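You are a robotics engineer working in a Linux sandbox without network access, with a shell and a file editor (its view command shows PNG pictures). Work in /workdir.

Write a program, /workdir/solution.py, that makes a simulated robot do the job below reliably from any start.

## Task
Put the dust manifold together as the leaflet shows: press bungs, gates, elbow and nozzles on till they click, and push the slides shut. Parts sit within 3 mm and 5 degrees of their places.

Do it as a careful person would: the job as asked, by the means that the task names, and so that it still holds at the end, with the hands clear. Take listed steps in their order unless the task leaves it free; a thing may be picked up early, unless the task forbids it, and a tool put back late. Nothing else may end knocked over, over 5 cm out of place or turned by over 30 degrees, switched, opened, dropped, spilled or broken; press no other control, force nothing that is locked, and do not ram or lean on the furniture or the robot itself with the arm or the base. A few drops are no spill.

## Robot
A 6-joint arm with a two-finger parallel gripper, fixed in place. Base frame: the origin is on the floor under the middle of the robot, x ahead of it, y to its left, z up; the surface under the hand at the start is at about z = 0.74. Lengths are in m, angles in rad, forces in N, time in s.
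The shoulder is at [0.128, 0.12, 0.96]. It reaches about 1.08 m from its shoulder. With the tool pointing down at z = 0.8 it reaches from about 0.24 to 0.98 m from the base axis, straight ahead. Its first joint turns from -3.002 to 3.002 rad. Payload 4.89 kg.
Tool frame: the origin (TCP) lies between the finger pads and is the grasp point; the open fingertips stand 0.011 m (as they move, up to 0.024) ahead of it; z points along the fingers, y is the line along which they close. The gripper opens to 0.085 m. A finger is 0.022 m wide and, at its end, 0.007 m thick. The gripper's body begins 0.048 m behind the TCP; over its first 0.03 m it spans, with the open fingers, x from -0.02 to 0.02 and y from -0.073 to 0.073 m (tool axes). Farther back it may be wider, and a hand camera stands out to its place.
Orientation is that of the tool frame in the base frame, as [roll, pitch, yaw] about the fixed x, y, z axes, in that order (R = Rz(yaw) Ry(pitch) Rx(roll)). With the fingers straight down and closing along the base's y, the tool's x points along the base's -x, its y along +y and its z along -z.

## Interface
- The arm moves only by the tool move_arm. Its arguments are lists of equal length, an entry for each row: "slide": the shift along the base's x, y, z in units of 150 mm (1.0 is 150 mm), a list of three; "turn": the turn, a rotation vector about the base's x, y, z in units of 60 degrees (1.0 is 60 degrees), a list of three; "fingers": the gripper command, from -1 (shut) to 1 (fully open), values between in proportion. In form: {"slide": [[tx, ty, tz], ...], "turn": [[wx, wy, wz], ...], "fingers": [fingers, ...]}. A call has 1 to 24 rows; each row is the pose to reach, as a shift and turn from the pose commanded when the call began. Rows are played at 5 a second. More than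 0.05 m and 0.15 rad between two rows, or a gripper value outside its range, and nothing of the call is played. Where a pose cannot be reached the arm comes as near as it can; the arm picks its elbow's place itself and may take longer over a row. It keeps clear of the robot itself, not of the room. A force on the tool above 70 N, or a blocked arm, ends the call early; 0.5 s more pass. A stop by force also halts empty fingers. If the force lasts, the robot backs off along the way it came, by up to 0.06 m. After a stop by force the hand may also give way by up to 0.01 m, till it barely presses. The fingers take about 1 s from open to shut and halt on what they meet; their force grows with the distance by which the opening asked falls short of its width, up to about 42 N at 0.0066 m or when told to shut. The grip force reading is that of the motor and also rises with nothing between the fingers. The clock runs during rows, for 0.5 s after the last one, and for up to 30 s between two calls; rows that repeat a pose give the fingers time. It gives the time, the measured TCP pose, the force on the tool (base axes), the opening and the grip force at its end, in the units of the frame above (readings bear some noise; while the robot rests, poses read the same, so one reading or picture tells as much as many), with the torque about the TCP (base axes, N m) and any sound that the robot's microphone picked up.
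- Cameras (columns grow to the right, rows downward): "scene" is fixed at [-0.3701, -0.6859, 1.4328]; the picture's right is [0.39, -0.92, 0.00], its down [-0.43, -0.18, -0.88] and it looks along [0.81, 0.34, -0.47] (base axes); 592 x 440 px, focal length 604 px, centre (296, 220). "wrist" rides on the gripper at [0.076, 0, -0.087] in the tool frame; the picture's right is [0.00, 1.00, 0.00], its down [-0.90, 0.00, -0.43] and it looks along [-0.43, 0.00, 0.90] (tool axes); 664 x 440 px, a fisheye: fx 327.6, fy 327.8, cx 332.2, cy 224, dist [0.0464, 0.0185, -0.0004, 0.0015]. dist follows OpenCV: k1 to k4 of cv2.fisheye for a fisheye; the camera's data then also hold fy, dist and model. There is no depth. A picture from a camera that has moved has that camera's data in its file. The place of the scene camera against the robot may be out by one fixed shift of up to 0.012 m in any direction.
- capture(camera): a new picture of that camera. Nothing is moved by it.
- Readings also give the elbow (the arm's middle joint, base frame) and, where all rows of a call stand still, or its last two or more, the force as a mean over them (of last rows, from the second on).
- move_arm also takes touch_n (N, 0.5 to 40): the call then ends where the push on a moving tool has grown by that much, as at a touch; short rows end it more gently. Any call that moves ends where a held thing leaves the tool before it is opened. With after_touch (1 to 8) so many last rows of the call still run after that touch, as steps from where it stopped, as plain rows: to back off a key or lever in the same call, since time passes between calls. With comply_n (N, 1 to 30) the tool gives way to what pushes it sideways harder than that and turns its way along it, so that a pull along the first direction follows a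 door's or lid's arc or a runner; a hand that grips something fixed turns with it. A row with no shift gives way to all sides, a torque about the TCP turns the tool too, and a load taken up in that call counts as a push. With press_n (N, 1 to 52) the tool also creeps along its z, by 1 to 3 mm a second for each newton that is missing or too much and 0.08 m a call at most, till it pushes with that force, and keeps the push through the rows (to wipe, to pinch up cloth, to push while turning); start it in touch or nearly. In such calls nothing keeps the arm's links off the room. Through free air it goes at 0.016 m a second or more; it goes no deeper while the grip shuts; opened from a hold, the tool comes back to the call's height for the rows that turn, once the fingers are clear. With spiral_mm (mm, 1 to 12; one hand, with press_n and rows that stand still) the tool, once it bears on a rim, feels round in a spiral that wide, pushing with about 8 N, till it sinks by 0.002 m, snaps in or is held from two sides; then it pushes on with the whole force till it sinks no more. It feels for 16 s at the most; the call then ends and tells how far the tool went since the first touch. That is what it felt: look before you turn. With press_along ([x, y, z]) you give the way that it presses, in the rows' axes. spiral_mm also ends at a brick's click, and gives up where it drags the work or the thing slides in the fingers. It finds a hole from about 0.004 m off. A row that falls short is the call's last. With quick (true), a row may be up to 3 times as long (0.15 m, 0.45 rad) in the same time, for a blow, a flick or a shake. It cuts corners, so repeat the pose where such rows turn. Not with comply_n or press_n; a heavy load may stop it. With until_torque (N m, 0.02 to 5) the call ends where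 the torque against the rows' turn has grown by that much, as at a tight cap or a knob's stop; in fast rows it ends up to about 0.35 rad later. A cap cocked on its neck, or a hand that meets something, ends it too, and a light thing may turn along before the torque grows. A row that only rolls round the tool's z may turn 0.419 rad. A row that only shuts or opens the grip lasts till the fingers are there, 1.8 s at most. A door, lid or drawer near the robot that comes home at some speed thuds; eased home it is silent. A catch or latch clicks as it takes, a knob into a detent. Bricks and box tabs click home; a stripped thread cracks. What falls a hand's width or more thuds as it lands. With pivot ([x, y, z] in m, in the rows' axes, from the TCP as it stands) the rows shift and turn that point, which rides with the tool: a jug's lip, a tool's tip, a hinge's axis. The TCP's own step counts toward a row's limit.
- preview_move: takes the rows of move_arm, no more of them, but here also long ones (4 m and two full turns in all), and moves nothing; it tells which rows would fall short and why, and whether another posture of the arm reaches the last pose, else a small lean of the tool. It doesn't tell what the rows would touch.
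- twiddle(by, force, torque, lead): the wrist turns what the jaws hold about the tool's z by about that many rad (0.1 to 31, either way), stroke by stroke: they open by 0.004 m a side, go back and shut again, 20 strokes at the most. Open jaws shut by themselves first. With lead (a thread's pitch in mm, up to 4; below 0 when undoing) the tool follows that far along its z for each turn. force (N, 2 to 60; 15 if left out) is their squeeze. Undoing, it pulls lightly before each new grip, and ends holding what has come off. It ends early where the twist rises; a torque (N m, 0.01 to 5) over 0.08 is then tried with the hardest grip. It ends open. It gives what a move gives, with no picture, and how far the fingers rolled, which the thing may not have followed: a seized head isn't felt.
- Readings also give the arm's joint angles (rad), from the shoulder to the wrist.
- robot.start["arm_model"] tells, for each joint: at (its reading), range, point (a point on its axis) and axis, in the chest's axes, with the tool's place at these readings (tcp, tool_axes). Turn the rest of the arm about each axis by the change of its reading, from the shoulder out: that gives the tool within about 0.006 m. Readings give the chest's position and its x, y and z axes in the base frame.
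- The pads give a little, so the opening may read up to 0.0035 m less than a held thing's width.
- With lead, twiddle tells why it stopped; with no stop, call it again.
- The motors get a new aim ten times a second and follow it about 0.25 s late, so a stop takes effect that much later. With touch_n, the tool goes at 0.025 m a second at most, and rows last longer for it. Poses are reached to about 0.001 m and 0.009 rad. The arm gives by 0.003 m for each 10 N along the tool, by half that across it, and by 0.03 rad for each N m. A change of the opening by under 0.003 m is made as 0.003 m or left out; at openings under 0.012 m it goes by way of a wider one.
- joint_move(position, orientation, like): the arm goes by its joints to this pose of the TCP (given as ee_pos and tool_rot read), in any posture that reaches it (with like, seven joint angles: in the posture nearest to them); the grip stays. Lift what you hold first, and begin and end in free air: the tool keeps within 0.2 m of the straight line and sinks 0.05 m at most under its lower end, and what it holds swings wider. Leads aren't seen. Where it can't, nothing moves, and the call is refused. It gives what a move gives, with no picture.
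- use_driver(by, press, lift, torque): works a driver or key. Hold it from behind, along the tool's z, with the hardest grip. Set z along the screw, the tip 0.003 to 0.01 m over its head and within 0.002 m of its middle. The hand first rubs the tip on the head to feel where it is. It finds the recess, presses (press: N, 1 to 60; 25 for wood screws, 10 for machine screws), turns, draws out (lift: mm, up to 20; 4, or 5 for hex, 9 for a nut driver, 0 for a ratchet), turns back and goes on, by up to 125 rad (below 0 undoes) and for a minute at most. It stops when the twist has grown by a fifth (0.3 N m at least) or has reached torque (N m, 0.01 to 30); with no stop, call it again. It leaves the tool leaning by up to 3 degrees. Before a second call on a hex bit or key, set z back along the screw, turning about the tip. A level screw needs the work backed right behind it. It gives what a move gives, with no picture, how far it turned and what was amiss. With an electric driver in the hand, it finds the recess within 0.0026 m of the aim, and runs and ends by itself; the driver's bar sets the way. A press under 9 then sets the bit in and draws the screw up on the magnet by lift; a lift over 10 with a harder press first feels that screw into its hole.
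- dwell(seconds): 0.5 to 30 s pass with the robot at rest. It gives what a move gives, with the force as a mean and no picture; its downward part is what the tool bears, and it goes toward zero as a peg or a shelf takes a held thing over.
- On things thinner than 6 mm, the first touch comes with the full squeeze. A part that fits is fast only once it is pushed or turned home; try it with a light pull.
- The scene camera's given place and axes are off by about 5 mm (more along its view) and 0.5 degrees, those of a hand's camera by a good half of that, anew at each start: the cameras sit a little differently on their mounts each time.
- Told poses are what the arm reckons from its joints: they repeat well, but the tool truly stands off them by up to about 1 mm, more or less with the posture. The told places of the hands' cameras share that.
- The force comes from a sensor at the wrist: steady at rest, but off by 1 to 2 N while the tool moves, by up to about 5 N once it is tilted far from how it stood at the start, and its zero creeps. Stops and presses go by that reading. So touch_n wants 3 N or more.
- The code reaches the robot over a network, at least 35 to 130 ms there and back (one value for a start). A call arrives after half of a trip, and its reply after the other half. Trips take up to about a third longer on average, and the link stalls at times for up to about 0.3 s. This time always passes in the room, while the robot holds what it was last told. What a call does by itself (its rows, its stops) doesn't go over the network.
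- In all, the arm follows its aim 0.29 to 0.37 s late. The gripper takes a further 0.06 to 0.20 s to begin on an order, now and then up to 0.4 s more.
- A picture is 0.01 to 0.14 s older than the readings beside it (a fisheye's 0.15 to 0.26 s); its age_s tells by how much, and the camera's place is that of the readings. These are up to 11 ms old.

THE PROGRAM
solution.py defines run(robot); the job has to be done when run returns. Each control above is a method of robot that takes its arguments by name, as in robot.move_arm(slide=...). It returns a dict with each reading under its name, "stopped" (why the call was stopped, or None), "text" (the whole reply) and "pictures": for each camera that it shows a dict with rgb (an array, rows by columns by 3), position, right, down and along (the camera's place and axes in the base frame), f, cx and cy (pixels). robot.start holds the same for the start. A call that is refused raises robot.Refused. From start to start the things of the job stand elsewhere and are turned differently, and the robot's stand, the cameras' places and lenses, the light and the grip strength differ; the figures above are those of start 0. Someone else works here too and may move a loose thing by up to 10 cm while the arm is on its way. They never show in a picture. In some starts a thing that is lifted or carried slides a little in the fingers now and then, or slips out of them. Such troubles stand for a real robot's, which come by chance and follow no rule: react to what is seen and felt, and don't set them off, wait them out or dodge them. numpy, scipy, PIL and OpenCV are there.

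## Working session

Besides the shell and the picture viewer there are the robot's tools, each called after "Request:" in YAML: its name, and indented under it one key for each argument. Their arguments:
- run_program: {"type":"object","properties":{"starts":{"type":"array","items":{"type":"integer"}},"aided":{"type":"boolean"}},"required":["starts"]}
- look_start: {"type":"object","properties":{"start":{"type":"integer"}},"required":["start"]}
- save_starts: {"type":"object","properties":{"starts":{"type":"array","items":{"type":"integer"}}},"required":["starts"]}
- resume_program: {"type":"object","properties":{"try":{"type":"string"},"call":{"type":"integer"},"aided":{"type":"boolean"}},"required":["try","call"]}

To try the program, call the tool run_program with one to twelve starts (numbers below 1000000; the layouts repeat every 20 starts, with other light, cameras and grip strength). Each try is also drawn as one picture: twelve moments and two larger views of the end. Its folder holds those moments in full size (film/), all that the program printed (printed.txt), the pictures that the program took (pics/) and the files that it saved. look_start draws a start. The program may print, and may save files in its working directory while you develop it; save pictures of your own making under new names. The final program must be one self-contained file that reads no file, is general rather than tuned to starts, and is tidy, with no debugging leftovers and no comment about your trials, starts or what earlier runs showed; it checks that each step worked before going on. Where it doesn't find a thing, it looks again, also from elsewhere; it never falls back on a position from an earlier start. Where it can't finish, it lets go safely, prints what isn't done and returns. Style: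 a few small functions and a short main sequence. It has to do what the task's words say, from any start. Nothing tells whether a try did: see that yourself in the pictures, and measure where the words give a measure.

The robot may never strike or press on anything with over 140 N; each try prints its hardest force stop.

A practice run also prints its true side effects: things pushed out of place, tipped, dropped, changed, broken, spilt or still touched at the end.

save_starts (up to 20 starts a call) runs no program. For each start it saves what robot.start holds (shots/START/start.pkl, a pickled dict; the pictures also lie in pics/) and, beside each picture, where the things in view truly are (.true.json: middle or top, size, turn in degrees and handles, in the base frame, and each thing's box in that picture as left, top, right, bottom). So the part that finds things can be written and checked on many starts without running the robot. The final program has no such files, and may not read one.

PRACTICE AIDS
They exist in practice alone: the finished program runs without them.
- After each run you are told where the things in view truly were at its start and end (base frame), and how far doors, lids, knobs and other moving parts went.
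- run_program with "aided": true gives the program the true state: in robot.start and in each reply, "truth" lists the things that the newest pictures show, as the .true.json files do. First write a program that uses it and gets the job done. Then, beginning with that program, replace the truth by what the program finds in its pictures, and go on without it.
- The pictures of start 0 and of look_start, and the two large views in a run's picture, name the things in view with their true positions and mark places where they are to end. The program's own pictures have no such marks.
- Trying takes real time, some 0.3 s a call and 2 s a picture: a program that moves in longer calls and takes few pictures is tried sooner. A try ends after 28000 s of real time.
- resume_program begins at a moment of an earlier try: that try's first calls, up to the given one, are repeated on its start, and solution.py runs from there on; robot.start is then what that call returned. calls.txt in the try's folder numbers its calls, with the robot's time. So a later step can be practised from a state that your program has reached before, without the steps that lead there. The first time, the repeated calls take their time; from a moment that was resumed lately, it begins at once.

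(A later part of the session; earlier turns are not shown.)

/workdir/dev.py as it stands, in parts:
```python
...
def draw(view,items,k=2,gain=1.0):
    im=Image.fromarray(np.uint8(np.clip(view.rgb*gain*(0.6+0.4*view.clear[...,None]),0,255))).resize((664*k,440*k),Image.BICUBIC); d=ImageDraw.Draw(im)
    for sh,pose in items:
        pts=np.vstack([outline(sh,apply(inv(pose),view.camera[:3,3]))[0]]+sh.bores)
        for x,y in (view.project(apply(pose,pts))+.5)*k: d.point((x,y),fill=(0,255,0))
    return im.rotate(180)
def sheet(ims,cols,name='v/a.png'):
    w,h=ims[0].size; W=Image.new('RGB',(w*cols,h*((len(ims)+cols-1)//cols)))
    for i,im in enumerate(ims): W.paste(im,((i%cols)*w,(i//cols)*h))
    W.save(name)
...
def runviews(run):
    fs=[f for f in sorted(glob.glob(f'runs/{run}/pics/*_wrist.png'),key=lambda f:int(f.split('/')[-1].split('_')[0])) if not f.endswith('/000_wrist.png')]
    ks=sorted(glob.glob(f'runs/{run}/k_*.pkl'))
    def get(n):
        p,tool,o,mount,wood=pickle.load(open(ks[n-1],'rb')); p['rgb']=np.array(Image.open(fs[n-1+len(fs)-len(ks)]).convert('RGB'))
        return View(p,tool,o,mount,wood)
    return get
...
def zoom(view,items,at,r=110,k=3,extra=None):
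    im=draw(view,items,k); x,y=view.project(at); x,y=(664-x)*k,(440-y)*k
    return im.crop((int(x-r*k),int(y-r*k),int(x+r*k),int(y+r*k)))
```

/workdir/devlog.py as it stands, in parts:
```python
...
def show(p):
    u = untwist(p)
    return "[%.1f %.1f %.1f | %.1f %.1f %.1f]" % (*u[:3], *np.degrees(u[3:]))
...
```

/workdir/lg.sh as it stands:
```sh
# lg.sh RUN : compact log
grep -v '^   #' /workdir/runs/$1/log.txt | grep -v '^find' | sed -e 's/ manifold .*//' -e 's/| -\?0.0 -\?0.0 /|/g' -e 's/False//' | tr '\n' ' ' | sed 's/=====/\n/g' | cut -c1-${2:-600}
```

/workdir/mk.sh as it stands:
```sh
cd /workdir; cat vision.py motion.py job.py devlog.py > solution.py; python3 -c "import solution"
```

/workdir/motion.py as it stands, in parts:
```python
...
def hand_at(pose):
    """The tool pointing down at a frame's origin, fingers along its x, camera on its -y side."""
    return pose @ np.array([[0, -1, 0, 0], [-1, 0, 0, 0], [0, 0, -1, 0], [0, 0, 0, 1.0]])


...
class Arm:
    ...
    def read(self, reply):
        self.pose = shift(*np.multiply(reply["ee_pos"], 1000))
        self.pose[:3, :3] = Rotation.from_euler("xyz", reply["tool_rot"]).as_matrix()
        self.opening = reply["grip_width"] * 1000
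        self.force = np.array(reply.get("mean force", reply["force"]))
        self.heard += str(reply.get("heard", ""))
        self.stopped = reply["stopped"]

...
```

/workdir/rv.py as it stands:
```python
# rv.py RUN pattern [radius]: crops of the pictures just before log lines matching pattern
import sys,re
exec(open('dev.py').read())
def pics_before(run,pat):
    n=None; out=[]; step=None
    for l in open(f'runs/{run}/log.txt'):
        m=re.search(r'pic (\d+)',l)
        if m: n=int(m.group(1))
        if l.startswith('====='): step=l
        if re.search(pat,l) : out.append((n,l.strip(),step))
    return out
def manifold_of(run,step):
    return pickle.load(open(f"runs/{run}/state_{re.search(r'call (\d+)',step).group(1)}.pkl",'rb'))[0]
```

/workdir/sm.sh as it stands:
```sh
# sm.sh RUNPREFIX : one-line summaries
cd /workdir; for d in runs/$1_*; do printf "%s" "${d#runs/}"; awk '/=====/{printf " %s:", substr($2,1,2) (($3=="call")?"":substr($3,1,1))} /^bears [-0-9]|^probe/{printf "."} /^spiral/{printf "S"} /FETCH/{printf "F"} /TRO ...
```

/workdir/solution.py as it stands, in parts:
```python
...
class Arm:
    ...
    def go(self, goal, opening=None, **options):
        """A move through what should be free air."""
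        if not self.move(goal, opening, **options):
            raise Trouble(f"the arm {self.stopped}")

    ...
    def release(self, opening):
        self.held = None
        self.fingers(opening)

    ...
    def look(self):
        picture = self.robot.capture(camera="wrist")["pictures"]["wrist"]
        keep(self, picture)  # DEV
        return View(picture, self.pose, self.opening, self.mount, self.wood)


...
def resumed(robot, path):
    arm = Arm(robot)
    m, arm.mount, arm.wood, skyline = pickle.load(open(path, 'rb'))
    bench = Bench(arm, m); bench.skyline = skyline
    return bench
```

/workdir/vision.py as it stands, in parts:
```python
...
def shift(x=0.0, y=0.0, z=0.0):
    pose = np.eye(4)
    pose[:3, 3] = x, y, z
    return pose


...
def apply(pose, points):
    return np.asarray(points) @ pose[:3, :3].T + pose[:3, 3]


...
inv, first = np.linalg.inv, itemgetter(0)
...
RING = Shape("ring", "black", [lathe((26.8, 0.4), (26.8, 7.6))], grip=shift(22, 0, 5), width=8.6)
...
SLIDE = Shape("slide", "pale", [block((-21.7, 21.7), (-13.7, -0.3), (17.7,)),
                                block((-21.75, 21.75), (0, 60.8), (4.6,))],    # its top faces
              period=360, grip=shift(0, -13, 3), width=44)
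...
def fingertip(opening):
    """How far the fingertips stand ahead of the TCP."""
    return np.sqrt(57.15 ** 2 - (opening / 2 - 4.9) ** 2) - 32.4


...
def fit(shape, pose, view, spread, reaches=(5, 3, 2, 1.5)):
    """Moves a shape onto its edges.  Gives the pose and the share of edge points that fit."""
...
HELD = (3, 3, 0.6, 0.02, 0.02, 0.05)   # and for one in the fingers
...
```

Request:
run_program:
  starts: [21,22,25,26,28,29,30,31]

```text
start 21: the program ran to its end; ended at 709 s after 431 calls; force stops 0; side effects: none; picture: runs/021_start21/film.png
truly, at the start (base frame, m): sealing ring middle [0.683, -0.123, 0.763], turned -135.0 degrees; sealing ring middle [0.624, -0.182, 0.763], turned -135.0 degrees; sealing ring middle [0.564, -0.242, 0.763], turned -135.0 degrees; sealing ring middle [0.505, -0.301, 0.763], turned -135.0 degrees; gate slide middle [0.939, -0.084, 0.768], turned -135.0 degrees; gate slide middle [0.865, -0.01, 0.768], turned -135.0 degrees; gate slide middle [0.791, 0.065, 0.768], turned -135.0 degrees; red gate middle [0.817, -0.088, 0.779], turned -135.0 degrees; red hose nozzle middle [0.534, -0.499, 0.789], turned -135.0 degrees; blue gate middle [0.753, -0.025, 0.779], turned -135.0 degrees; blue hose nozzle middle [0.477, -0.442, 0.789], turned -135.0 degrees; yellow gate middle [0.88, -0.152, 0.779], turned -135.0 degrees; yellow hose nozzle middle [0.421, -0.385, 0.789], turned -135.0 degrees; pipe elbow middle [0.458, -0.55, 0.797], turned 135.0 degrees; bung middle [0.389, -0.481, 0.772], turned -135.0 degrees; bung middle [0.336, -0.428, 0.772], turned -135.0 degrees
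truly, at the end (base frame, m): sealing ring middle [0.573, -0.371, 0.813], turned -135.0 degrees; sealing ring middle [0.632, -0.31, 0.813], turned -138.0 degrees; sealing ring middle [0.692, -0.251, 0.813], turned -138.0 degrees; sealing ring middle [0.752, -0.192, 0.813], turned -135.0 degrees; gate slide middle [0.628, -0.306, 0.844], turned -135.0 degrees; gate slide middle [0.687, -0.247, 0.844], turned -135.0 degrees; gate slide middle [0.747, -0.188, 0.844], turned -135.0 degrees; red gate middle [0.751, -0.192, 0.838], turned -135.0 degrees; red hose nozzle middle [0.751, -0.192, 0.874], turned -135.0 degrees; blue gate middle [0.692, -0.251, 0.838], turned -135.0 degrees; blue hose nozzle middle [0.692, -0.251, 0.874], turned -135.0 degrees; yellow gate middle [0.633, -0.311, 0.838], turned -135.0 degrees; yellow hose nozzle middle [0.633, -0.311, 0.874], turned -135.0 degrees; pipe elbow middle [0.568, -0.376, 0.855], turned -135.0 degrees; bung middle [0.703, -0.322, 0.811], turned -135.0 degrees; bung middle [0.762, -0.262, 0.811], turned -135.0 degrees
elbow: it did not click
The manifold is put together.

start 22: the program ran to its end; ended at 860 s after 528 calls; force stops 0; side effects: none; picture: runs/021_start22/film.png
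truly, at the start (base frame, m): sealing ring middle [0.824, -0.123, 0.763], turned -135.0 degrees; sealing ring middle [0.765, -0.183, 0.763], turned -135.0 degrees; sealing ring middle [0.706, -0.242, 0.763], turned -135.0 degrees; sealing ring middle [0.646, -0.301, 0.763], turned -135.0 degrees; gate slide middle [1.081, -0.084, 0.768], turned -135.0 degrees; gate slide middle [1.007, -0.01, 0.768], turned -135.0 degrees; gate slide middle [0.932, 0.065, 0.768], turned -135.0 degrees; red gate middle [0.958, -0.089, 0.779], turned -135.0 degrees; red hose nozzle middle [0.675, -0.499, 0.789], turned -135.0 degrees; blue gate middle [0.894, -0.025, 0.779], turned -135.0 degrees; blue hose nozzle middle [0.619, -0.442, 0.789], turned -135.0 degrees; yellow gate middle [1.022, -0.152, 0.779], turned -135.0 degrees; yellow hose nozzle middle [0.562, -0.385, 0.789], turned -135.0 degrees; pipe elbow middle [0.599, -0.55, 0.797], turned 135.0 degrees; bung middle [0.53, -0.481, 0.772], turned -135.0 degrees; bung middle [0.477, -0.428, 0.772], turned -135.0 degrees
truly, at the end (base frame, m): sealing ring middle [0.715, -0.37, 0.813], turned -130.0 degrees; sealing ring middle [0.774, -0.311, 0.813], turned -134.0 degrees; sealing ring middle [0.834, -0.251, 0.813], turned -131.0 degrees; sealing ring middle [0.894, -0.192, 0.813], turned -131.0 degrees; gate slide middle [0.77, -0.306, 0.844], turned -135.0 degrees; gate slide middle [0.83, -0.246, 0.844], turned -135.0 degrees; gate slide middle [0.889, -0.187, 0.844], turned -135.0 degrees; red gate middle [0.893, -0.192, 0.838], turned -135.0 degrees; red hose nozzle middle [0.893, -0.192, 0.874], turned -135.0 degrees; blue gate middle [0.834, -0.251, 0.838], turned -135.0 degrees; blue hose nozzle middle [0.834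, -0.251, 0.874], turned -135.0 degrees; yellow gate middle [0.774, -0.31, 0.838], turned -135.0 degrees; yellow hose nozzle middle [0.774, -0.31, 0.874], turned -135.0 degrees; pipe elbow middle [0.71, -0.375, 0.855], turned -135.0 degrees; bung middle [0.844, -0.321, 0.811], turned -135.0 degrees; bung middle [0.904, -0.262, 0.811], turned -133.0 degrees
bung: it has moved
slide: it does not enter its slot
The manifold is put together.

start 25: the program ran to its end; ended at 604 s after 386 calls; force stops 0; side effects: none; picture: runs/021_start25/film.png
truly, at the start (base frame, m): sealing ring middle [0.683, -0.123, 0.763], turned -135.0 degrees; sealing ring middle [0.624, -0.182, 0.763], turned -135.0 degrees; sealing ring middle [0.564, -0.242, 0.763], turned -135.0 degrees; sealing ring middle [0.505, -0.301, 0.763], turned -135.0 degrees; gate slide middle [0.939, -0.084, 0.768], turned -135.0 degrees; gate slide middle [0.865, -0.01, 0.768], turned -135.0 degrees; gate slide middle [0.791, 0.065, 0.768], turned -135.0 degrees; red gate middle [0.817, -0.088, 0.779], turned -135.0 degrees; red hose nozzle middle [0.534, -0.499, 0.789], turned -135.0 degrees; blue gate middle [0.753, -0.025, 0.779], turned -135.0 degrees; blue hose nozzle middle [0.477, -0.442, 0.789], turned -135.0 degrees; yellow gate middle [0.88, -0.152, 0.779], turned -135.0 degrees; yellow hose nozzle middle [0.421, -0.385, 0.789], turned -135.0 degrees; pipe elbow middle [0.458, -0.55, 0.797], turned 135.0 degrees; bung middle [0.389, -0.481, 0.772], turned -135.0 degrees; bung middle [0.336, -0.428, 0.772], turned -135.0 degrees
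truly, at the end (base frame, m): sealing ring middle [0.573, -0.368, 0.813], turned -135.0 degrees; sealing ring middle [0.632, -0.309, 0.813], turned -135.0 degrees; sealing ring middle [0.692, -0.249, 0.813], turned -143.0 degrees; sealing ring middle [0.752, -0.189, 0.813], turned -140.0 degrees; gate slide middle [0.628, -0.304, 0.844], turned -135.0 degrees; gate slide middle [0.688, -0.245, 0.844], turned -135.0 degrees; gate slide middle [0.747, -0.185, 0.844], turned -135.0 degrees; red gate middle [0.751, -0.19, 0.838], turned -135.0 degrees; red hose nozzle middle [0.751, -0.19, 0.874], turned -135.0 degrees; blue gate middle [0.692, -0.249, 0.838], turned -135.0 degrees; blue hose nozzle middle [0.692, -0.249, 0.874], turned -135.0 degrees; yellow gate middle [0.633, -0.309, 0.838], turned -135.0 degrees; yellow hose nozzle middle [0.633, -0.309, 0.874], turned -135.0 degrees; pipe elbow middle [0.568, -0.374, 0.855], turned -135.0 degrees; bung middle [0.703, -0.319, 0.811], turned -134.0 degrees; bung middle [0.762, -0.26, 0.811], turned -135.0 degrees
The manifold is put together.

start 26: the program ran to its end; ended at 652 s after 399 calls; force stops 0; side effects: none; picture: runs/021_start26/film.png
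truly, at the start (base frame, m): sealing ring middle [0.86, -0.158, 0.763], turned -135.0 degrees; sealing ring middle [0.8, -0.218, 0.763], turned -135.0 degrees; sealing ring middle [0.741, -0.277, 0.763], turned -135.0 degrees; sealing ring middle [0.682, -0.337, 0.763], turned -135.0 degrees; gate slide middle [1.116, -0.119, 0.768], turned -135.0 degrees; gate slide middle [1.042, -0.045, 0.768], turned -135.0 degrees; gate slide middle [0.968, 0.029, 0.768], turned -135.0 degrees; red gate middle [0.993, -0.124, 0.779], turned -135.0 degrees; red hose nozzle middle [0.711, -0.534, 0.789], turned -135.0 degrees; blue gate middle [0.93, -0.06, 0.779], turned -135.0 degrees; blue hose nozzle middle [0.654, -0.477, 0.789], turned -135.0 degrees; yellow gate middle [1.057, -0.187, 0.779], turned -135.0 degrees; yellow hose nozzle middle [0.598, -0.421, 0.789], turned -135.0 degrees; pipe elbow middle [0.634, -0.585, 0.797], turned 135.0 degrees; bung middle [0.566, -0.516, 0.772], turned -135.0 degrees; bung middle [0.513, -0.463, 0.772], turned -135.0 degrees
truly, at the end (base frame, m): sealing ring middle [0.809, -0.347, 0.813], turned -134.0 degrees; sealing ring middle [0.862, -0.368, 0.822], turned -169.0 degrees; sealing ring middle [0.869, -0.287, 0.813], turned -134.0 degrees; sealing ring middle [0.928, -0.228, 0.813], turned -132.0 degrees; gate slide middle [1.116, -0.119, 0.768], turned -135.0 degrees; gate slide middle [1.042, -0.045, 0.768], turned -135.0 degrees; gate slide middle [0.968, 0.029, 0.768], turned -135.0 degrees; red gate middle [0.994, -0.124, 0.779], turned -135.0 degrees; red hose nozzle middle [0.711, -0.534, 0.789], turned -135.0 degrees; blue gate middle [0.93, -0.06, 0.779], turned -135.0 degrees; blue hose nozzle middle [0.654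, -0.477, 0.789], turned -135.0 degrees; yellow gate middle [1.057, -0.187, 0.779], turned -135.0 degrees; yellow hose nozzle middle [0.598, -0.421, 0.789], turned -135.0 degrees; pipe elbow middle [0.634, -0.585, 0.797], turned 135.0 degrees; bung middle [0.879, -0.357, 0.811], turned -135.0 degrees; bung middle [0.939, -0.297, 0.811], turned -133.0 degrees
ring: it does not sit as it should
ring: it is nowhere to be seen
ring: it is nowhere to be seen
ring: it is nowhere to be seen
ring: it is nowhere to be seen
ring: it is nowhere to be seen
ring: it is nowhere to be seen
ring: it is nowhere to be seen
ring: it is nowhere to be seen
ring: it is nowhere to be seen
ring: it is nowhere to be seen
Not fitted: ring, red gate, blue gate, yellow gate, elbow, slide, slide, slide, red nozzle, blue nozzle, yellow nozzle

start 28: the program ran to its end; ended at 636 s after 385 calls; force stops 0; side effects: none; picture: runs/021_start28/film.png
truly, at the start (base frame, m): sealing ring middle [0.718, -0.158, 0.763], turned -135.0 degrees; sealing ring middle [0.659, -0.218, 0.763], turned -135.0 degrees; sealing ring middle [0.6, -0.277, 0.763], turned -135.0 degrees; sealing ring middle [0.54, -0.337, 0.763], turned -135.0 degrees; gate slide middle [0.975, -0.119, 0.768], turned -135.0 degrees; gate slide middle [0.901, -0.045, 0.768], turned -135.0 degrees; gate slide middle [0.826, 0.029, 0.768], turned -135.0 degrees; red gate middle [0.852, -0.124, 0.779], turned -135.0 degrees; red hose nozzle middle [0.569, -0.534, 0.789], turned -135.0 degrees; blue gate middle [0.788, -0.06, 0.779], turned -135.0 degrees; blue hose nozzle middle [0.513, -0.477, 0.789], turned -135.0 degrees; yellow gate middle [0.916, -0.187, 0.779], turned -135.0 degrees; yellow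 hose nozzle middle [0.456, -0.421, 0.789], turned -135.0 degrees; pipe elbow middle [0.493, -0.585, 0.797], turned 135.0 degrees; bung middle [0.424, -0.516, 0.772], turned -135.0 degrees; bung middle [0.371, -0.463, 0.772], turned -135.0 degrees
truly, at the end (base frame, m): sealing ring middle [0.608, -0.404, 0.813], turned -139.0 degrees; sealing ring middle [0.668, -0.344, 0.813], turned -141.0 degrees; sealing ring middle [0.727, -0.285, 0.813], turned -138.0 degrees; sealing ring middle [0.786, -0.225, 0.813], turned -138.0 degrees; gate slide middle [0.663, -0.339, 0.844], turned -135.0 degrees; gate slide middle [0.722, -0.28, 0.844], turned -135.0 degrees; gate slide middle [0.782, -0.22, 0.844], turned -135.0 degrees; red gate middle [0.786, -0.225, 0.838], turned -135.0 degrees; red hose nozzle middle [0.786, -0.225, 0.874], turned -135.0 degrees; blue gate middle [0.727, -0.284, 0.838], turned -135.0 degrees; blue hose nozzle middle [0.727, -0.284, 0.874], turned -132.0 degrees; yellow gate middle [0.668, -0.344, 0.838], turned -135.0 degrees; yellow hose nozzle middle [0.668, -0.344, 0.874], turned -135.0 degrees; pipe elbow middle [0.603, -0.409, 0.855], turned -135.0 degrees; bung middle [0.738, -0.354, 0.811], turned -134.0 degrees; bung middle [0.797, -0.295, 0.811], turned -135.0 degrees
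The manifold is put together.

start 29: the program ran to its end; ended at 725 s after 445 calls; force stops 0; side effects: none; picture: runs/021_start29/film.png
truly, at the start (base frame, m): sealing ring middle [0.824, -0.053, 0.763], turned -135.0 degrees; sealing ring middle [0.765, -0.112, 0.763], turned -135.0 degrees; sealing ring middle [0.706, -0.171, 0.763], turned -135.0 degrees; sealing ring middle [0.646, -0.231, 0.763], turned -135.0 degrees; gate slide middle [1.081, -0.013, 0.768], turned -135.0 degrees; gate slide middle [1.007, 0.061, 0.768], turned -135.0 degrees; gate slide middle [0.932, 0.135, 0.768], turned -135.0 degrees; red gate middle [0.958, -0.018, 0.779], turned -135.0 degrees; red hose nozzle middle [0.675, -0.428, 0.789], turned -135.0 degrees; blue gate middle [0.894, 0.046, 0.779], turned -135.0 degrees; blue hose nozzle middle [0.619, -0.371, 0.789], turned -135.0 degrees; yellow gate middle [1.022, -0.082, 0.779], turned -135.0 degrees; yellow hose nozzle middle [0.562, -0.315, 0.789], turned -135.0 degrees; pipe elbow middle [0.599, -0.479, 0.797], turned 135.0 degrees; bung middle [0.53, -0.41, 0.772], turned -135.0 degrees; bung middle [0.477, -0.357, 0.772], turned -135.0 degrees
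truly, at the end (base frame, m): sealing ring middle [0.714, -0.298, 0.813], turned -138.0 degrees; sealing ring middle [0.774, -0.238, 0.813], turned -140.0 degrees; sealing ring middle [0.893, -0.12, 0.813], turned -140.0 degrees; gate slide middle [0.769, -0.234, 0.844], turned -135.0 degrees; gate slide middle [0.829, -0.175, 0.844], turned -135.0 degrees; gate slide middle [0.888, -0.116, 0.844], turned -135.0 degrees; red gate middle [0.893, -0.12, 0.838], turned -135.0 degrees; red hose nozzle middle [0.893, -0.12, 0.874], turned -135.0 degrees; blue gate middle [0.833, -0.179, 0.838], turned -135.0 degrees; blue hose nozzle middle [0.833, -0.179, 0.874], turned -132.0 degrees; yellow gate middle [0.774, -0.239, 0.838], turned -135.0 degrees; yellow hose nozzle middle [0.774, -0.239, 0.874], turned -135.0 degrees; pipe elbow middle [0.709, -0.303, 0.855], turned -135.0 degrees; bung middle [0.844, -0.249, 0.811], turned -135.0 degrees; bung middle [0.903, -0.19, 0.811], turned -135.0 degrees; manifold box middle [0.821, -0.226, 0.795], turned -135.0 degrees
slide: it has moved
The manifold is put together.

start 30: the program ran to its end; ended at 642 s after 421 calls; force stops 0; side effects: none; picture: runs/021_start30/film.png
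truly, at the start (base frame, m): sealing ring middle [0.683, -0.123, 0.763], turned -135.0 degrees; sealing ring middle [0.624, -0.183, 0.763], turned -135.0 degrees; sealing ring middle [0.564, -0.242, 0.763], turned -135.0 degrees; sealing ring middle [0.505, -0.301, 0.763], turned -135.0 degrees; gate slide middle [0.939, -0.084, 0.768], turned -135.0 degrees; gate slide middle [0.865, -0.01, 0.768], turned -135.0 degrees; gate slide middle [0.791, 0.065, 0.768], turned -135.0 degrees; red gate middle [0.817, -0.089, 0.779], turned -135.0 degrees; red hose nozzle middle [0.534, -0.499, 0.789], turned -135.0 degrees; blue gate middle [0.753, -0.025, 0.779], turned -135.0 degrees; blue hose nozzle middle [0.477, -0.442, 0.789], turned -135.0 degrees; yellow gate middle [0.88, -0.152, 0.779], turned -135.0 degrees; yellow hose nozzle middle [0.421, -0.385, 0.789], turned -135.0 degrees; pipe elbow middle [0.458, -0.55, 0.797], turned 135.0 degrees; bung middle [0.389, -0.481, 0.772], turned -135.0 degrees; bung middle [0.336, -0.428, 0.772], turned -135.0 degrees
truly, at the end (base frame, m): sealing ring middle [0.574, -0.369, 0.813], turned -141.0 degrees; sealing ring middle [0.633, -0.311, 0.813], turned -141.0 degrees; sealing ring middle [0.751, -0.192, 0.813], turned -138.0 degrees; gate slide middle [0.628, -0.306, 0.844], turned -135.0 degrees; gate slide middle [0.688, -0.247, 0.844], turned -135.0 degrees; gate slide middle [0.747, -0.187, 0.844], turned -135.0 degrees; red gate middle [0.752, -0.192, 0.838], turned -135.0 degrees; red hose nozzle middle [0.752, -0.192, 0.874], turned -135.0 degrees; blue gate middle [0.692, -0.251, 0.838], turned -135.0 degrees; blue hose nozzle middle [0.692, -0.251, 0.874], turned -135.0 degrees; yellow gate middle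 [0.633, -0.311, 0.838], turned -135.0 degrees; yellow hose nozzle middle [0.633, -0.311, 0.874], turned -135.0 degrees; pipe elbow middle [0.568, -0.375, 0.855], turned -135.0 degrees; bung middle [0.703, -0.321, 0.811], turned -149.0 degrees; bung middle [0.762, -0.262, 0.811], turned -135.0 degrees; manifold box middle [0.68, -0.298, 0.795], turned -135.0 degrees
ring: the arm stopped in row 5: the held thing left the tool; the commanded pose is now the measured one
blue gate: the arm stopped in row 6: the held thing left the tool; the commanded pose is now the measured one
The manifold is put together.

start 31: the program ran to its end; ended at 702 s after 415 calls; force stops 0; side effects: none; picture: runs/021_start31/film.png
truly, at the start (base frame, m): sealing ring middle [0.789, -0.158, 0.763], turned -135.0 degrees; sealing ring middle [0.73, -0.218, 0.763], turned -135.0 degrees; sealing ring middle [0.67, -0.277, 0.763], turned -135.0 degrees; sealing ring middle [0.611, -0.337, 0.763], turned -135.0 degrees; gate slide middle [1.045, -0.119, 0.768], turned -135.0 degrees; gate slide middle [0.971, -0.045, 0.768], turned -135.0 degrees; gate slide middle [0.897, 0.029, 0.768], turned -135.0 degrees; red gate middle [0.923, -0.124, 0.779], turned -135.0 degrees; red hose nozzle middle [0.64, -0.534, 0.789], turned -135.0 degrees; blue gate middle [0.859, -0.06, 0.779], turned -135.0 degrees; blue hose nozzle middle [0.583, -0.477, 0.789], turned -135.0 degrees; yellow gate middle [0.986, -0.187, 0.779], turned -135.0 degrees; yellow hose nozzle middle [0.527, -0.421, 0.789], turned -135.0 degrees; pipe elbow middle [0.564, -0.585, 0.797], turned 135.0 degrees; bung middle [0.495, -0.516, 0.772], turned -135.0 degrees; bung middle [0.442, -0.463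, 0.772], turned -135.0 degrees
truly, at the end (base frame, m): sealing ring middle [0.679, -0.405, 0.813], turned -138.0 degrees; sealing ring middle [0.738, -0.345, 0.813], turned -137.0 degrees; sealing ring middle [0.798, -0.286, 0.813], turned -140.0 degrees; sealing ring middle [0.857, -0.227, 0.813], turned -136.0 degrees; gate slide middle [0.734, -0.341, 0.844], turned -135.0 degrees; gate slide middle [0.793, -0.282, 0.844], turned -135.0 degrees; gate slide middle [0.853, -0.222, 0.844], turned -135.0 degrees; red gate middle [0.857, -0.227, 0.838], turned -135.0 degrees; red hose nozzle middle [0.857, -0.227, 0.874], turned -137.0 degrees; blue gate middle [0.798, -0.286, 0.838], turned -135.0 degrees; blue hose nozzle middle [0.798, -0.286, 0.874], turned -135.0 degrees; yellow gate middle [0.738, -0.346, 0.838], turned -135.0 degrees; yellow hose nozzle middle [0.738, -0.346, 0.874], turned -135.0 degrees; pipe elbow middle [0.673, -0.41, 0.855], turned -135.0 degrees; bung middle [0.808, -0.356, 0.811], turned -135.0 degrees; bung middle [0.868, -0.297, 0.811], turned -135.0 degrees
slide: the arm stopped in row 6: the held thing left the tool; the commanded pose is now the measured one
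The manifold is put together.
```

```bash
cd /workdir; sh sm.sh 021
```

```text
021_start21 bu:. bu:.S ri:. ri:. ri:. ri:.(0.53)(0.53)D reg:. blg:. yeg:. el:.T. sl:.p-0.0(0.62) sl:.p0.3(0.62) sl:.p-0.3(0.6) ren:.(0.72) bln:.(0.75) yen:.(0.72)
021_start22 bu:T. bu:. ri:... ri:.... ri:. ri:. reg:. blg:. yeg:F. el:.(0.79) sl:.p-0.0(0.6) sl:F...........T....p-0.4(0.78) sl:F.p-0.5(0.64) ren:. bln:.(0.72) yen:.
021_start25 bu:. bu:.S ri:. ri:. ri:. ri:. reg:. blg:. yeg:. el:. sl:.p-0.4 sl:.p-0.3(0.6) sl:.p-1.2(0.67) ren:.(0.77) bln:.(0.67) yen:.(0.74)
021_start26 bu:.S bu:. ri:. ri:. ri:.(0.46)(0.6)D(0.53)(0.53)D(0.43)(0.63)D(0.56)(0.44)D(0.54)(0.62)T. ri:TTTTTTTTTT
021_start28 bu:. bu:.S ri:. ri:. ri:. ri:. reg:. blg:. yeg:. el:. sl:.p0.4 sl:.p0.3(0.58) sl:.p0.2 ren:.(0.73) bln:.S(0.73) yen:.
021_start29 bu:. bu:. ri:.... ri:. ri:. ri:. reg:. blg:. yeg:F. el:. sl:.p-0.3(0.62) sl:FT.p-0.3(0.62) sl:F.p-0.0(0.64) ren:.(0.7) bln:.S(0.75) yen:.(0.73)
021_start30 bu:. bu:. ri:. ri:. ri:T. ri:. reg:. blg:T. yeg:. el:. sl:..p0.4(0.6) sl:.p0.9 sl:.p0.6(0.56) ren:. bln:.(0.77) yen:.
021_start31 bu:. bu:. ri:. ri:. ri:. ri:. reg:. blg:. yeg:. el:. sl:.p0.3(0.67) sl:.p-0.0(0.6) sl:FT.p-0.3(0.62) ren:.(0.63) bln:. yen:.(0.79)
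```

```bash
cd /workdir; sh lg.sh 021_start26 1500 | sed -n 6p; echo; sh lg.sh 021_start21 1200 | sed -n 11p; python3 - <<'E'
exec(open('rv.py').read())
ims=[]
run='021_start26'
g=runviews(run); c=pics_before(run,'^check|^held|TROUB')
c=[e for e in c if 'ring' in e[2]]
st=[e[2] for e in c]; third=sorted(set(st),key=st.index)[2]
c=[e for e in c if e[2]==third]
ns=sorted(set(e[0] for e in c)); print(ns)
for n in ns[:3]+ns[4:12:2]+[ns[11]+1]:
    m=manifold_of(run,third); v=g(n)
    ims.append(zoom(v,[(RING,m@shift(42))],apply(m,(42,10,10)),r=95,k=2))
sheet(ims,4)
E
```

```text
 ring call 104 hover ring ['[-42.1 -97.9 -50.0 |-0.0]'] near [-42.6 -97.4 -50.0 |-0.0] 1.0  held [-1.4 0.1 0.1 | -0.0 -0.1 0.0] 0.95 seat [0.7 -0.2 0.0 |-0.0] 0.98 held [-0.1 -0.2 0.1 | 0.1 0.0 -0.0] 0.95 bears 0 0 [-0.3 -0.0 17.2 |0.0] check [-0.2 -0.6 0.0 |-0.0] 0.46 check [0.3 -0.3 0.0 |-0.0] 0.6 pushed down [-0.2 0.1 0.0 | 0.1 -0.3 -0.1]  check [0.3 -0.4 0.0 |-0.0] 0.53 check [0.3 -0.3 0.0 |-0.0] 0.53 pushed down [0.0 -0.3 7.3 |0.2]  check [-0.6 0.7 0.0 |-0.0] 0.43 check [0.3 -0.4 0.0 |-0.0] 0.63 pushed down [0.2 -0.0 7.5 | -0.1 -0.0 0.0]  check [-0.6 0.3 0.0 |-0.0] 0.56 check [0.7 -0.2 0.0 |-0.0] 0.44 pushed down [0.8 0.2 1.0 | -0.2 0.0 -0.4]  check [0.1 0.1 0.0 |-0.0] 0.54 check [0.5 -0.1 0.0 |-0.0] 0.62 TROUBLE it does not sit as it should hover ring ['[-126.8 -97.0 -50.0 |-0.0]'] near [-127.5 -97.2 -50.0 |-0.0] 1.0  held [-1.4 -0.3 0.4 | 0.0 0.1 0.0] 0.88 seat [-1.0 -0.2 0.0 |-0.0] 1.0 held [-0.2 0.1 0.3 | 0.0 0.1 -0.0] 0.98 bears 0 0 [-0.5 0.0 17.6 | -0.2 0.0 -0.1] check [1.2 -0.1 0.0 |-0.0] 1.0 

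 elbow call 224 hover elbow ['[334.7 53.8 -50.0 |-90.3]'] near [334.7 53.8 -50.0 |-90.1] 0.96  held [1.3 -0.3 0.1 | -0.2 -0.4 0.3] 0.86 seat [0.4 -0.2 0.0 |0.0] 1.0 held [0.6 0.3 -0.1 | 0.3 -0.2 -0.2] 0.86 bears 0 0 [0.6 -0.1 1.1 | 0.1 -0.1 0.0] pressed 16 [0.6 -0.1 1.0 | 0.1 -0.1 0.0]  pressed 22 [0.4 0.1 -0.8 | 0.1 0.0 0.0]  pressed 30 [0.7 0.4 -11.7 | 0.2 -0.1 0.0]  pressed 40 [0.5 1.0 -13.9 | -0.0 -0.1 0.0]  TROUBLE it did not click hover elbow ['[-167.3 -157.5 -50.0 |-90.6]'] near [-167.9 -157.2 -50.0 |-91.5] 0.64  held [1.2 0.0 0.3 | -0.0 -0.1 1.7] 0.88 seat [0.1 0.7 0.0 |0.0] 0.96 held [0.6 -0.3 -0.2 | 0.1 -0.4 -0.4] 0.9 bears 0 0 [0.1 -0.3 1.1 | 0.3 -0.1 0.2] pressed 16 [0.1 -0.2 1.0 | 0.2 -0.1 0.2]  pressed 22 [0.3 -0.1 -3.5 | 0.2 0.0 0.2]  pressed 30 [0.4 -0.2 -14.3 | 0.1 -0.1 0.1] snap check [-0.3 0.7 0.0 |-0.1] 0.85 
[30, 31, 32, 33, 34, 35, 36, 37, 38, 39, 40, 41, 48, 49, 50]
```

View /workdir/v/a.png

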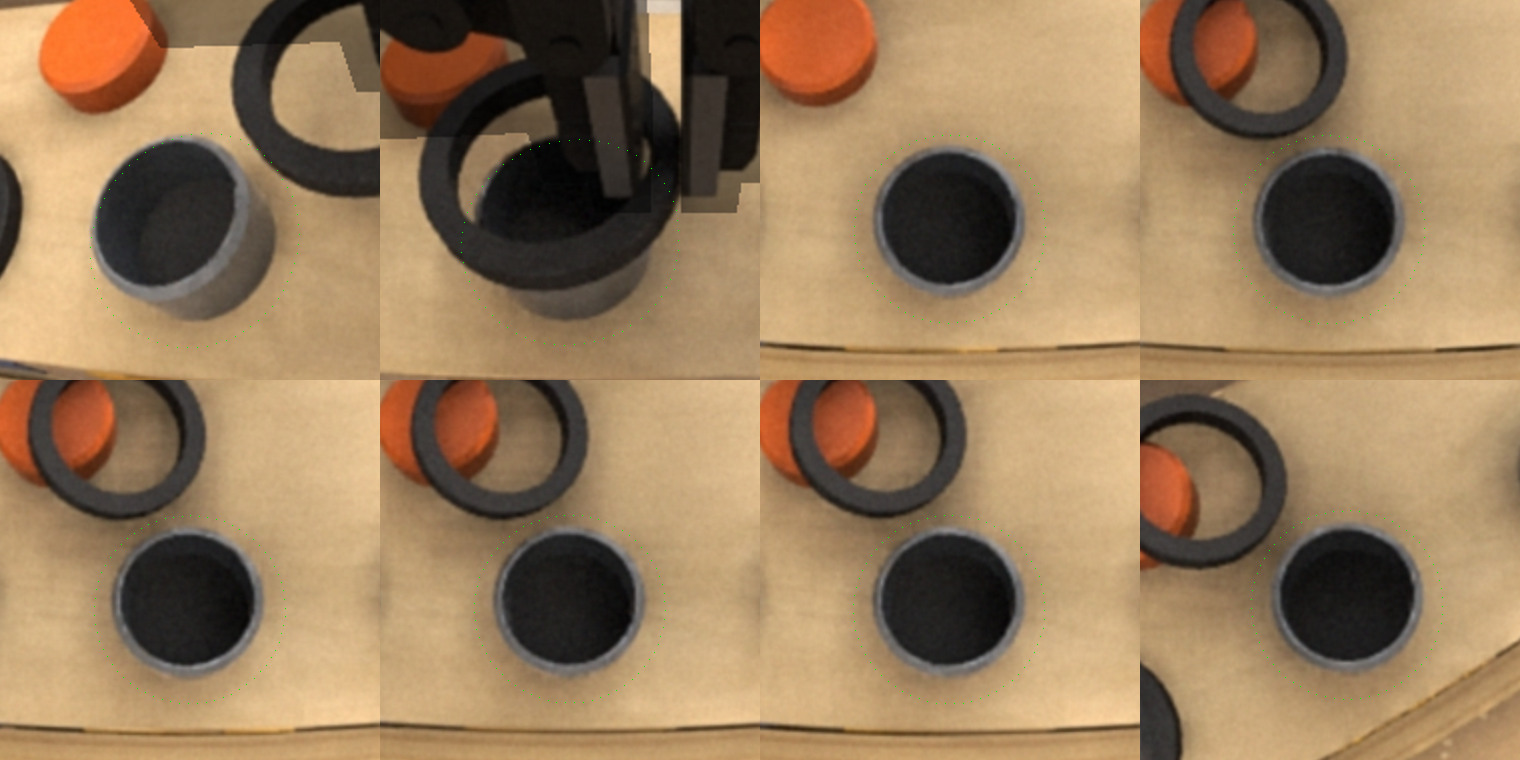

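```bash
cd /workdir; python3 - <<'E'
exec(open('rv.py').read())
g=runviews('021_start26')
sheet([draw(g(n),[],1,1.5) for n in (31,32)],2)
E
awk '/call 104/,/pic 33/' runs/021_start26/log.txt | cut -c1-150 | tail -21
```

```text
   #112 t196 n3 [ 785.9 -233.   788. ] off [1.  0.2 1.9] F [1.  1.2 4. ] w8.4/7 g22 s653    
   #113 t198 n5 [ 784.9 -233.4  872.8] off [ 0.  -0.1  0.1] F [-0.3  0.1 -0.3] w8.4/7 g22 s669    
   #114 t200 n7 [ 777.  -414.1  872.2] off [-0.3 -0.4 -0.3] F [-0.1  0.7 -0.1] w8.4/7 g22 s733    
   #115 pic 30
held [-1.4 0.1 0.1 | -0.0 -0.1 0.0] 0.95
seat [0.7 -0.2 0.0 | 0.0 0.0 -0.0] 0.98
   #116 t201 n3 [ 792.4 -364.2  872.4] off [ 0.1 -0.3 -0.2] F [-0.3 -0.5 -0.2] w8.4/7 g22 s723    
   #117 t202 n2 [ 792.3 -364.5  870.9] off [ 0.1 -0.6  0.1] F [-0.2 -0.5 -0.2] w8.4/7 g22 s723    
   #118 pic 31
held [-0.1 -0.2 0.1 | 0.1 0.0 -0.0] 0.95
   #119 t204 n3 [ 792.4 -364.3  863.2] off [ 0.1 -0.1  0.4] F [-0.6  0.1  0.4] w8.4/7 g22 s721    
   #120 t205 n2 [ 792.4 -364.3  863.3] off [ 0.1 -0.2  0.5] F [0.  0.2 0.5] w8.4/7 g22 s721    
   #121 t208 n14 [ 792.5 -363.9  855. ] off [0.2 0.2 0. ] F [-0.3  0.   1.2] w8.4/7 g22 s719 {'touch_n': 3}  row 12: the force on the tool changed b 
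bears 0 0 [-0.3 -0.0 17.2 | -0.0 -0.0 0.0]
   #122 t210 n3 [ 792.1 -363.9  854.8] off [-0.2  0.2 -0.2] F [-2.2 -0.5 -0.4] w19.6/20 g0 s720    
   #123 t211 n1 [ 792.7 -363.7  868.1] off [0.3 0.3 0.2] F [ 0.1 -0.2 -0.3] w19.6/20 g0 s722    
   #124 t212 n3 [ 839.9 -377.2  915.2] off [ 0.3  0.4 -0.3] F [-0.3 -0.2  0.1] w85.2/85 g0 s782    
   #125 pic 32
check [-0.2 -0.6 0.0 | 0.0 0.0 -0.0] 0.46
   #126 t214 n6 [ 819.9 -389.6  915.5] off [-0.1 -0.5 -0.1] F [ 0.2  0.1 -0.5] w85.2/85 g0 s769    
   #127 pic 33
```

View /workdir/v/a.png

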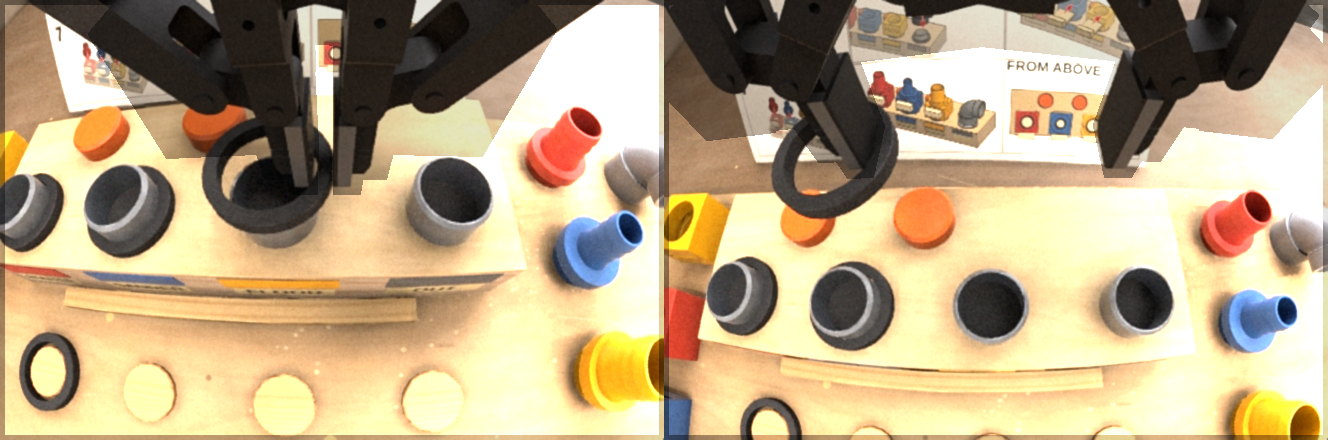

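```bash
cd /workdir; grep -h -A1 '^bears 0 0' runs/019_*/log.txt runs/021_*/log.txt | grep '/20 g' | sed -e 's/.*F \[/[/' -e 's/ w.*//' | tr '\n' ' ' | sed 's/  */ /g'; echo; grep -h -B1 '^bears 0 0' runs/019_*/log.txt runs/021_*/log.txt | grep -o 'w[0-9.]*/7' | sort | uniq -c | tr '\n' ' '; sed -n 120,123p runs/021_start26/calls.txt | cut -c1-150
cat > x1.py <<'E'

def run(robot):
    bench = resumed(robot, '/workdir/runs/021_start26/state_104.pkl'); arm = bench.arm
    for w in (20, 30, 40):
        arm.release(w); print(w, arm.force @ bench.manifold[:3,:3]); arm.look()
    arm.go(shift(z=15) @ arm.aim); arm.look()
E
sh mk.sh; cat x1.py >> solution.py
```

```text
[ 0. -0.3 0.1] [-0.1 -0.2 0.4] [-0. -0.3 0.2] [ 0.1 -0.3 0.4] [-0.1 0.4 1. ] [-0.1 0.5 0.6] [ 0. -0.2 0.4] [-0.9 -1.5 -0. ] [ 0.1 -0.2 0.2] [-0.1 -0.5 0.2] [-0.1 0. 0.2] [-0.2 -0.4 0.1] [-2.2 -0.5 -0.4] [-0.4 0.1 0.4] [0.5 0.6 0.3] [-0.1 0.2 0.4] [ 0. -0.2 0.3] [-0.4 0.3 0.2] [-0.3 -0.1 0.8] [-0.7 -0.5 0.2] [-0.9 -0.3 0.3] [-0.6 0.3 0.6] [-0.3 0.3 0.5] [-0.4 0.6 0.9] [-0.6 0.7 0.6] [0.4 0.1 0.5] [0.1 0.2 1.3] [-0. 0.1 1.4] [-0.3 0.1 0.9] 
      1 w8.4/7       1 w8.5/7       4 w8.6/7      25 w8.8/7       1 w9.2/7 120 205.3 s move_arm
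121 208.2 s move_arm
122 210.0 s move_arm
123 211.0 s move_arm
```

Request:
resume_program:
  try: "021_start26"
  call: 121

```text
start 26: the program ran to its end; ended at 215 s after 8 calls; force stops 0; side effects: none; picture: runs/022_start26/film.png
truly, at the start (base frame, m): sealing ring middle [0.86, -0.158, 0.763], turned -135.0 degrees; sealing ring middle [0.8, -0.218, 0.763], turned -135.0 degrees; sealing ring middle [0.741, -0.277, 0.763], turned -135.0 degrees; sealing ring middle [0.682, -0.337, 0.763], turned -135.0 degrees; gate slide middle [1.116, -0.119, 0.768], turned -135.0 degrees; gate slide middle [1.042, -0.045, 0.768], turned -135.0 degrees; gate slide middle [0.968, 0.029, 0.768], turned -135.0 degrees; red gate middle [0.993, -0.124, 0.779], turned -135.0 degrees; red hose nozzle middle [0.711, -0.534, 0.789], turned -135.0 degrees; blue gate middle [0.93, -0.06, 0.779], turned -135.0 degrees; blue hose nozzle middle [0.654, -0.477, 0.789], turned -135.0 degrees; yellow gate middle [1.057, -0.187, 0.779], turned -135.0 degrees; yellow hose nozzle middle [0.598, -0.421, 0.789], turned -135.0 degrees; pipe elbow middle [0.634, -0.585, 0.797], turned 135.0 degrees; bung middle [0.566, -0.516, 0.772], turned -135.0 degrees; bung middle [0.513, -0.463, 0.772], turned -135.0 degrees
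truly, at the end (base frame, m): sealing ring middle [0.86, -0.158, 0.763], turned -135.0 degrees; sealing ring middle [0.811, -0.345, 0.827], turned -131.0 degrees; sealing ring middle [0.87, -0.286, 0.813], turned -134.0 degrees; sealing ring middle [0.93, -0.227, 0.813], turned -132.0 degrees; gate slide middle [1.116, -0.119, 0.768], turned -135.0 degrees; gate slide middle [1.042, -0.045, 0.768], turned -135.0 degrees; gate slide middle [0.968, 0.029, 0.768], turned -135.0 degrees; red gate middle [0.994, -0.124, 0.779], turned -135.0 degrees; red hose nozzle middle [0.711, -0.534, 0.789], turned -135.0 degrees; blue gate middle [0.93, -0.06, 0.779], turned -135.0 degrees; blue hose nozzle middle [0.654, -0.477, 0.789], turned -135.0 degrees; yellow gate middle [1.057, -0.187, 0.779], turned -135.0 degrees; yellow hose nozzle middle [0.598, -0.421, 0.789], turned -135.0 degrees; pipe elbow middle [0.634, -0.585, 0.797], turned 135.0 degrees; bung middle [0.88, -0.356, 0.811], turned -135.0 degrees; bung middle [0.94, -0.296, 0.811], turned -133.0 degrees
20 [ 1.8754044  -1.22088424 -0.38      ]
30 [ 0.68632035 -0.33145795 -0.21      ]
40 [-0.00034551  0.26870035  0.04      ]
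```

```bash
cd /workdir; python3 - <<'E'
exec(open('rv.py').read())
g=runviews('022_start26')
sheet([zoom(v,[],apply(v.tool,(0,0,25)),100,2) for v in map(g,(1,2,3,4))],4)
E
```

```text
(no output)
```

View /workdir/v/a.png

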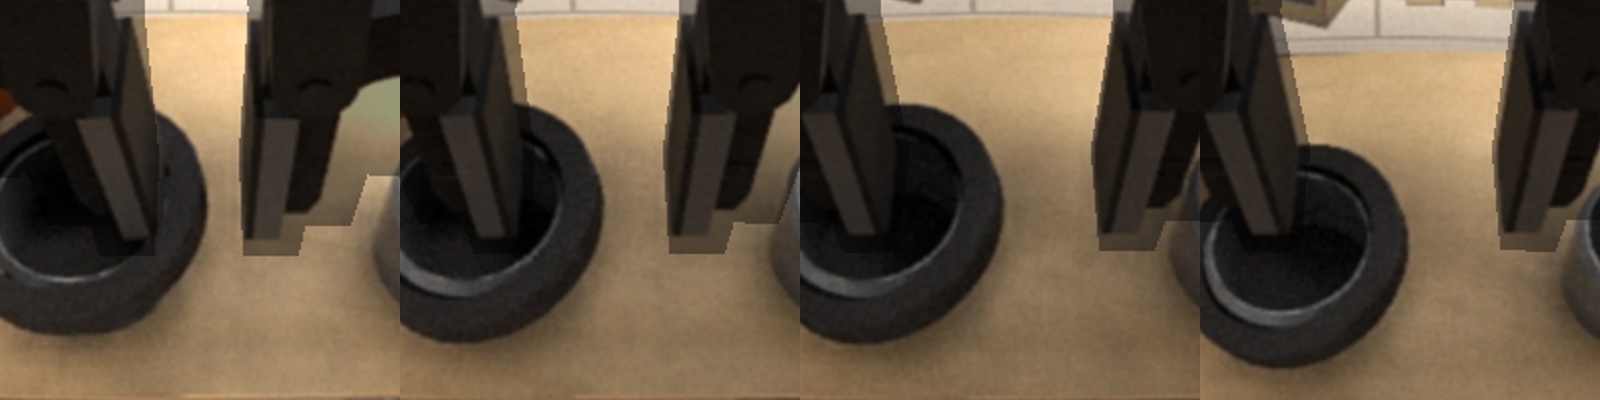

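```bash
cd /workdir; sh lg.sh 021_start22 1700 | sed -n 13p; echo; sh lg.sh 021_start29 700 | sed -n 13p; for d in runs/019_* runs/021_*; do grep -o 'w38.[0-9]/0 g[0-9]*' $d/log.txt | head -3 | tail -1; done | tr '\n' ' '; echo; for d in runs/019_* runs/021_*; do awk '/=====/{s=$2} s=="slide"&&/^held/{h=h" "$2$3","$4"|"$6","$7","$8"("$9")"} /^probe/{n++} /^fed|TROUBLE it does not enter its slot/{print n, h; h=""; n=0}' $d/log.txt; done | sort -n | tail -8
```

```text
 slide call 304 hover slide ['[-333.6 -73.4 -50.0 |0.3]'] near [-334.0 -73.9 -50.0 |0.3] 0.9 FETCH hover slide ['[-168.1 -186.5 -50.0 |-0.4]'] near [-168.2 -185.3 -50.0 |-0.5] 0.97  held [0.2 -1.4 0.2 | 0.4 -0.3 0.3] 0.8 seat [-0.0 0.1 0.0 |0.2] 0.99 held [-0.4 0.3 0.0 | 0.1 3.2 -1.1] 0.81 probe 0 0 [0.0 -58.4 0.1 | -0.0 -0.1 -0.0]  probe 0 1 [0.1 -58.5 0.9 |-0.0]  probe 0 -1 [-0.0 -59.0 -0.7 | -0.0 0.1 0.3]  probe 1 0 [0.6 -58.0 0.4 | -0.0 0.3 -0.2]  probe -1 0 [-1.6 -59.7 0.3 | -0.1 0.1 -0.1]  probe 1 1 [0.4 -58.0 0.5 | -0.1 0.3 -0.2]  probe -1 1 [-1.7 -59.6 0.8 | -0.1 0.1 -0.1]  probe 1 -1 [0.4 -58.8 -0.5 | -0.0 0.1 -0.2]  probe -1 -1 [-1.3 -59.6 -0.7 | -0.0 0.1 -0.1]  probe 0 2 [-0.3 -59.8 2.4 | -0.0 0.1 -0.2]  probe 0 -2 [-0.3 -59.5 -2.0 | -0.1 0.1 -0.1]  TROUBLE it does not enter its slot hover slide ['[-167.7 -185.6 -50.0 |-0.2]'] near [-168.0 -184.5 -50.0 |0.0] 0.92  held [-0.3 -2.0 0.2 | 0.1 0.0 -0.4] 0.8 seat [0.0 -0.1 0.0 |0.3] 0.97 held [0.3 1.9 0.4 | 0.1 0.1 0.3] 0.98 probe 0 0 [0.4 -57.3 -0.4 | -0.3 -0.3 0.1]  probe 0 1 [0.5 -56.8 0.5 | -0.1 -0.0 0.2]  probe 0 -1 [0.0 -57.8 -1.0 | -0.1 0.1 0.2]  probe 1 0 [1.1 -50.8 -0.8 | -0.1 0.1 0.3]  fed [1.0 -28.7 -0.3 | -0.1 0.1 0.3]  pushed -0.4  check [-0.0 0.3 0.0 |1.0] 0.78 

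 slide call 282 hover slide ['[-335.1 -70.1 -50.0 |0.2]'] near [-335.3 -69.4 -50.0 |0.3] 0.78 FETCH hover slide ['[-167.6 -186.4 -50.0 |-0.1]'] near [-168.0 -185.7 -50.0 |0.0] 0.38  TROUBLE it has moved hover slide ['[-214.3 -104.5 -50.0 |-2.5]'] near [-214.5 -103.7 -50.0 |-2.5] 0.84  held [0.3 0.2 0.4 | -0.3 -0.1 0.2] 0.9 seat [0.1 0.1 0.0 |-0.1] 0.99 held [-0.1 -1.0 -0.4 | 1.1 0.3 -0.1] 0.97 probe 0 0 [-0.4 -51.2 -0.2 | -0.2 0.1 -0.1]  fed [-0.1 -29.0 -0.3 | -0.1 0.1 -0.1]  pushed -0.3  check [0.3 0.4 0.0 |0.7] 0.62 
w38.0/0 g38 w38.0/0 g34 w38.1/0 g32 w38.1/0 g31 w38.0/0 g34 w38.0/0 g43 w38.0/0 g32 w38.0/0 g34 w38.2/0 g37 w38.1/0 g35 w38.1/0 g33 w38.0/0 g32 
1  [0.5-1.0,0.4|0.1,0.0,-0.1](0.88) [-0.20.1,-0.0|-0.1,-0.0,0.4](0.88)
1  [0.5-1.5,0.5|0.4,-0.1,-0.0](0.93) [-0.3-0.0,-0.3|0.5,0.3,0.1](0.98)
2  [-0.1-0.4,0.1|0.1,-0.0,-0.2](0.85) [-0.10.2,-0.0|0.3,0.3,0.2](0.98)
2  [-0.3-1.5,0.2|0.3,0.2,0.4](0.82) [0.50.0,0.1|0.0,0.2,-0.1](0.9)
2  [0.50.0,0.4|0.2,0.3,0.6](0.95) [-0.3-0.6,0.1|0.0,-0.1,-0.3](0.95)
4  [-0.3-2.0,0.2|0.1,0.0,-0.4](0.8) [0.31.9,0.4|0.1,0.1,0.3](0.98)
11  [-0.2-0.3,0.1|0.2,-0.0,0.0](0.78) [-0.30.8,0.0|0.0,2.7,-0.3](0.82)
11  [0.2-1.4,0.2|0.4,-0.3,0.3](0.8) [-0.40.3,0.0|0.1,3.2,-1.1](0.81)
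```

```bash
cd /workdir; python3 - <<'E'
exec(open('rv.py').read())
ims=[]
for run,pat in (('021_start22','^held.*3.2 -1.1'),('019_start15','^held.*2.7 -0.3')):
    g=runviews(run); n,l,st=pics_before(run,pat)[0]; v=g(n)
    nominal=v.tool@inv(hand_at(SLIDE.grip@shift(z=fingertip(44))))
    p,s=fit(SLIDE,nominal,v,HELD,(9,6,4,3,2,1.5)); print(show(inv(nominal)@p),s)
    p2,s=fit(SLIDE,nominal,v,(3,3,.6,.02,0,.01),(9,6,4,3,2,1.5)); print(show(inv(nominal)@p2),s)
    ims.append(zoom(v,[(SLIDE,p)],apply(p,SLIDE.middle),r=120,k=3))
sheet(ims,2)
E
```

```text
[-0.4 -0.6 0.1 | 0.3 2.2 -1.0] 0.7906976744186046
[0.2 -1.7 0.2 | 0.4 -0.0 -0.1] 0.9767441860465116
[-0.4 0.8 0.0 | 0.1 1.7 -0.2] 0.6829268292682927
[-0.2 0.1 0.0 | 0.2 0.0 0.1] 0.8780487804878049
```

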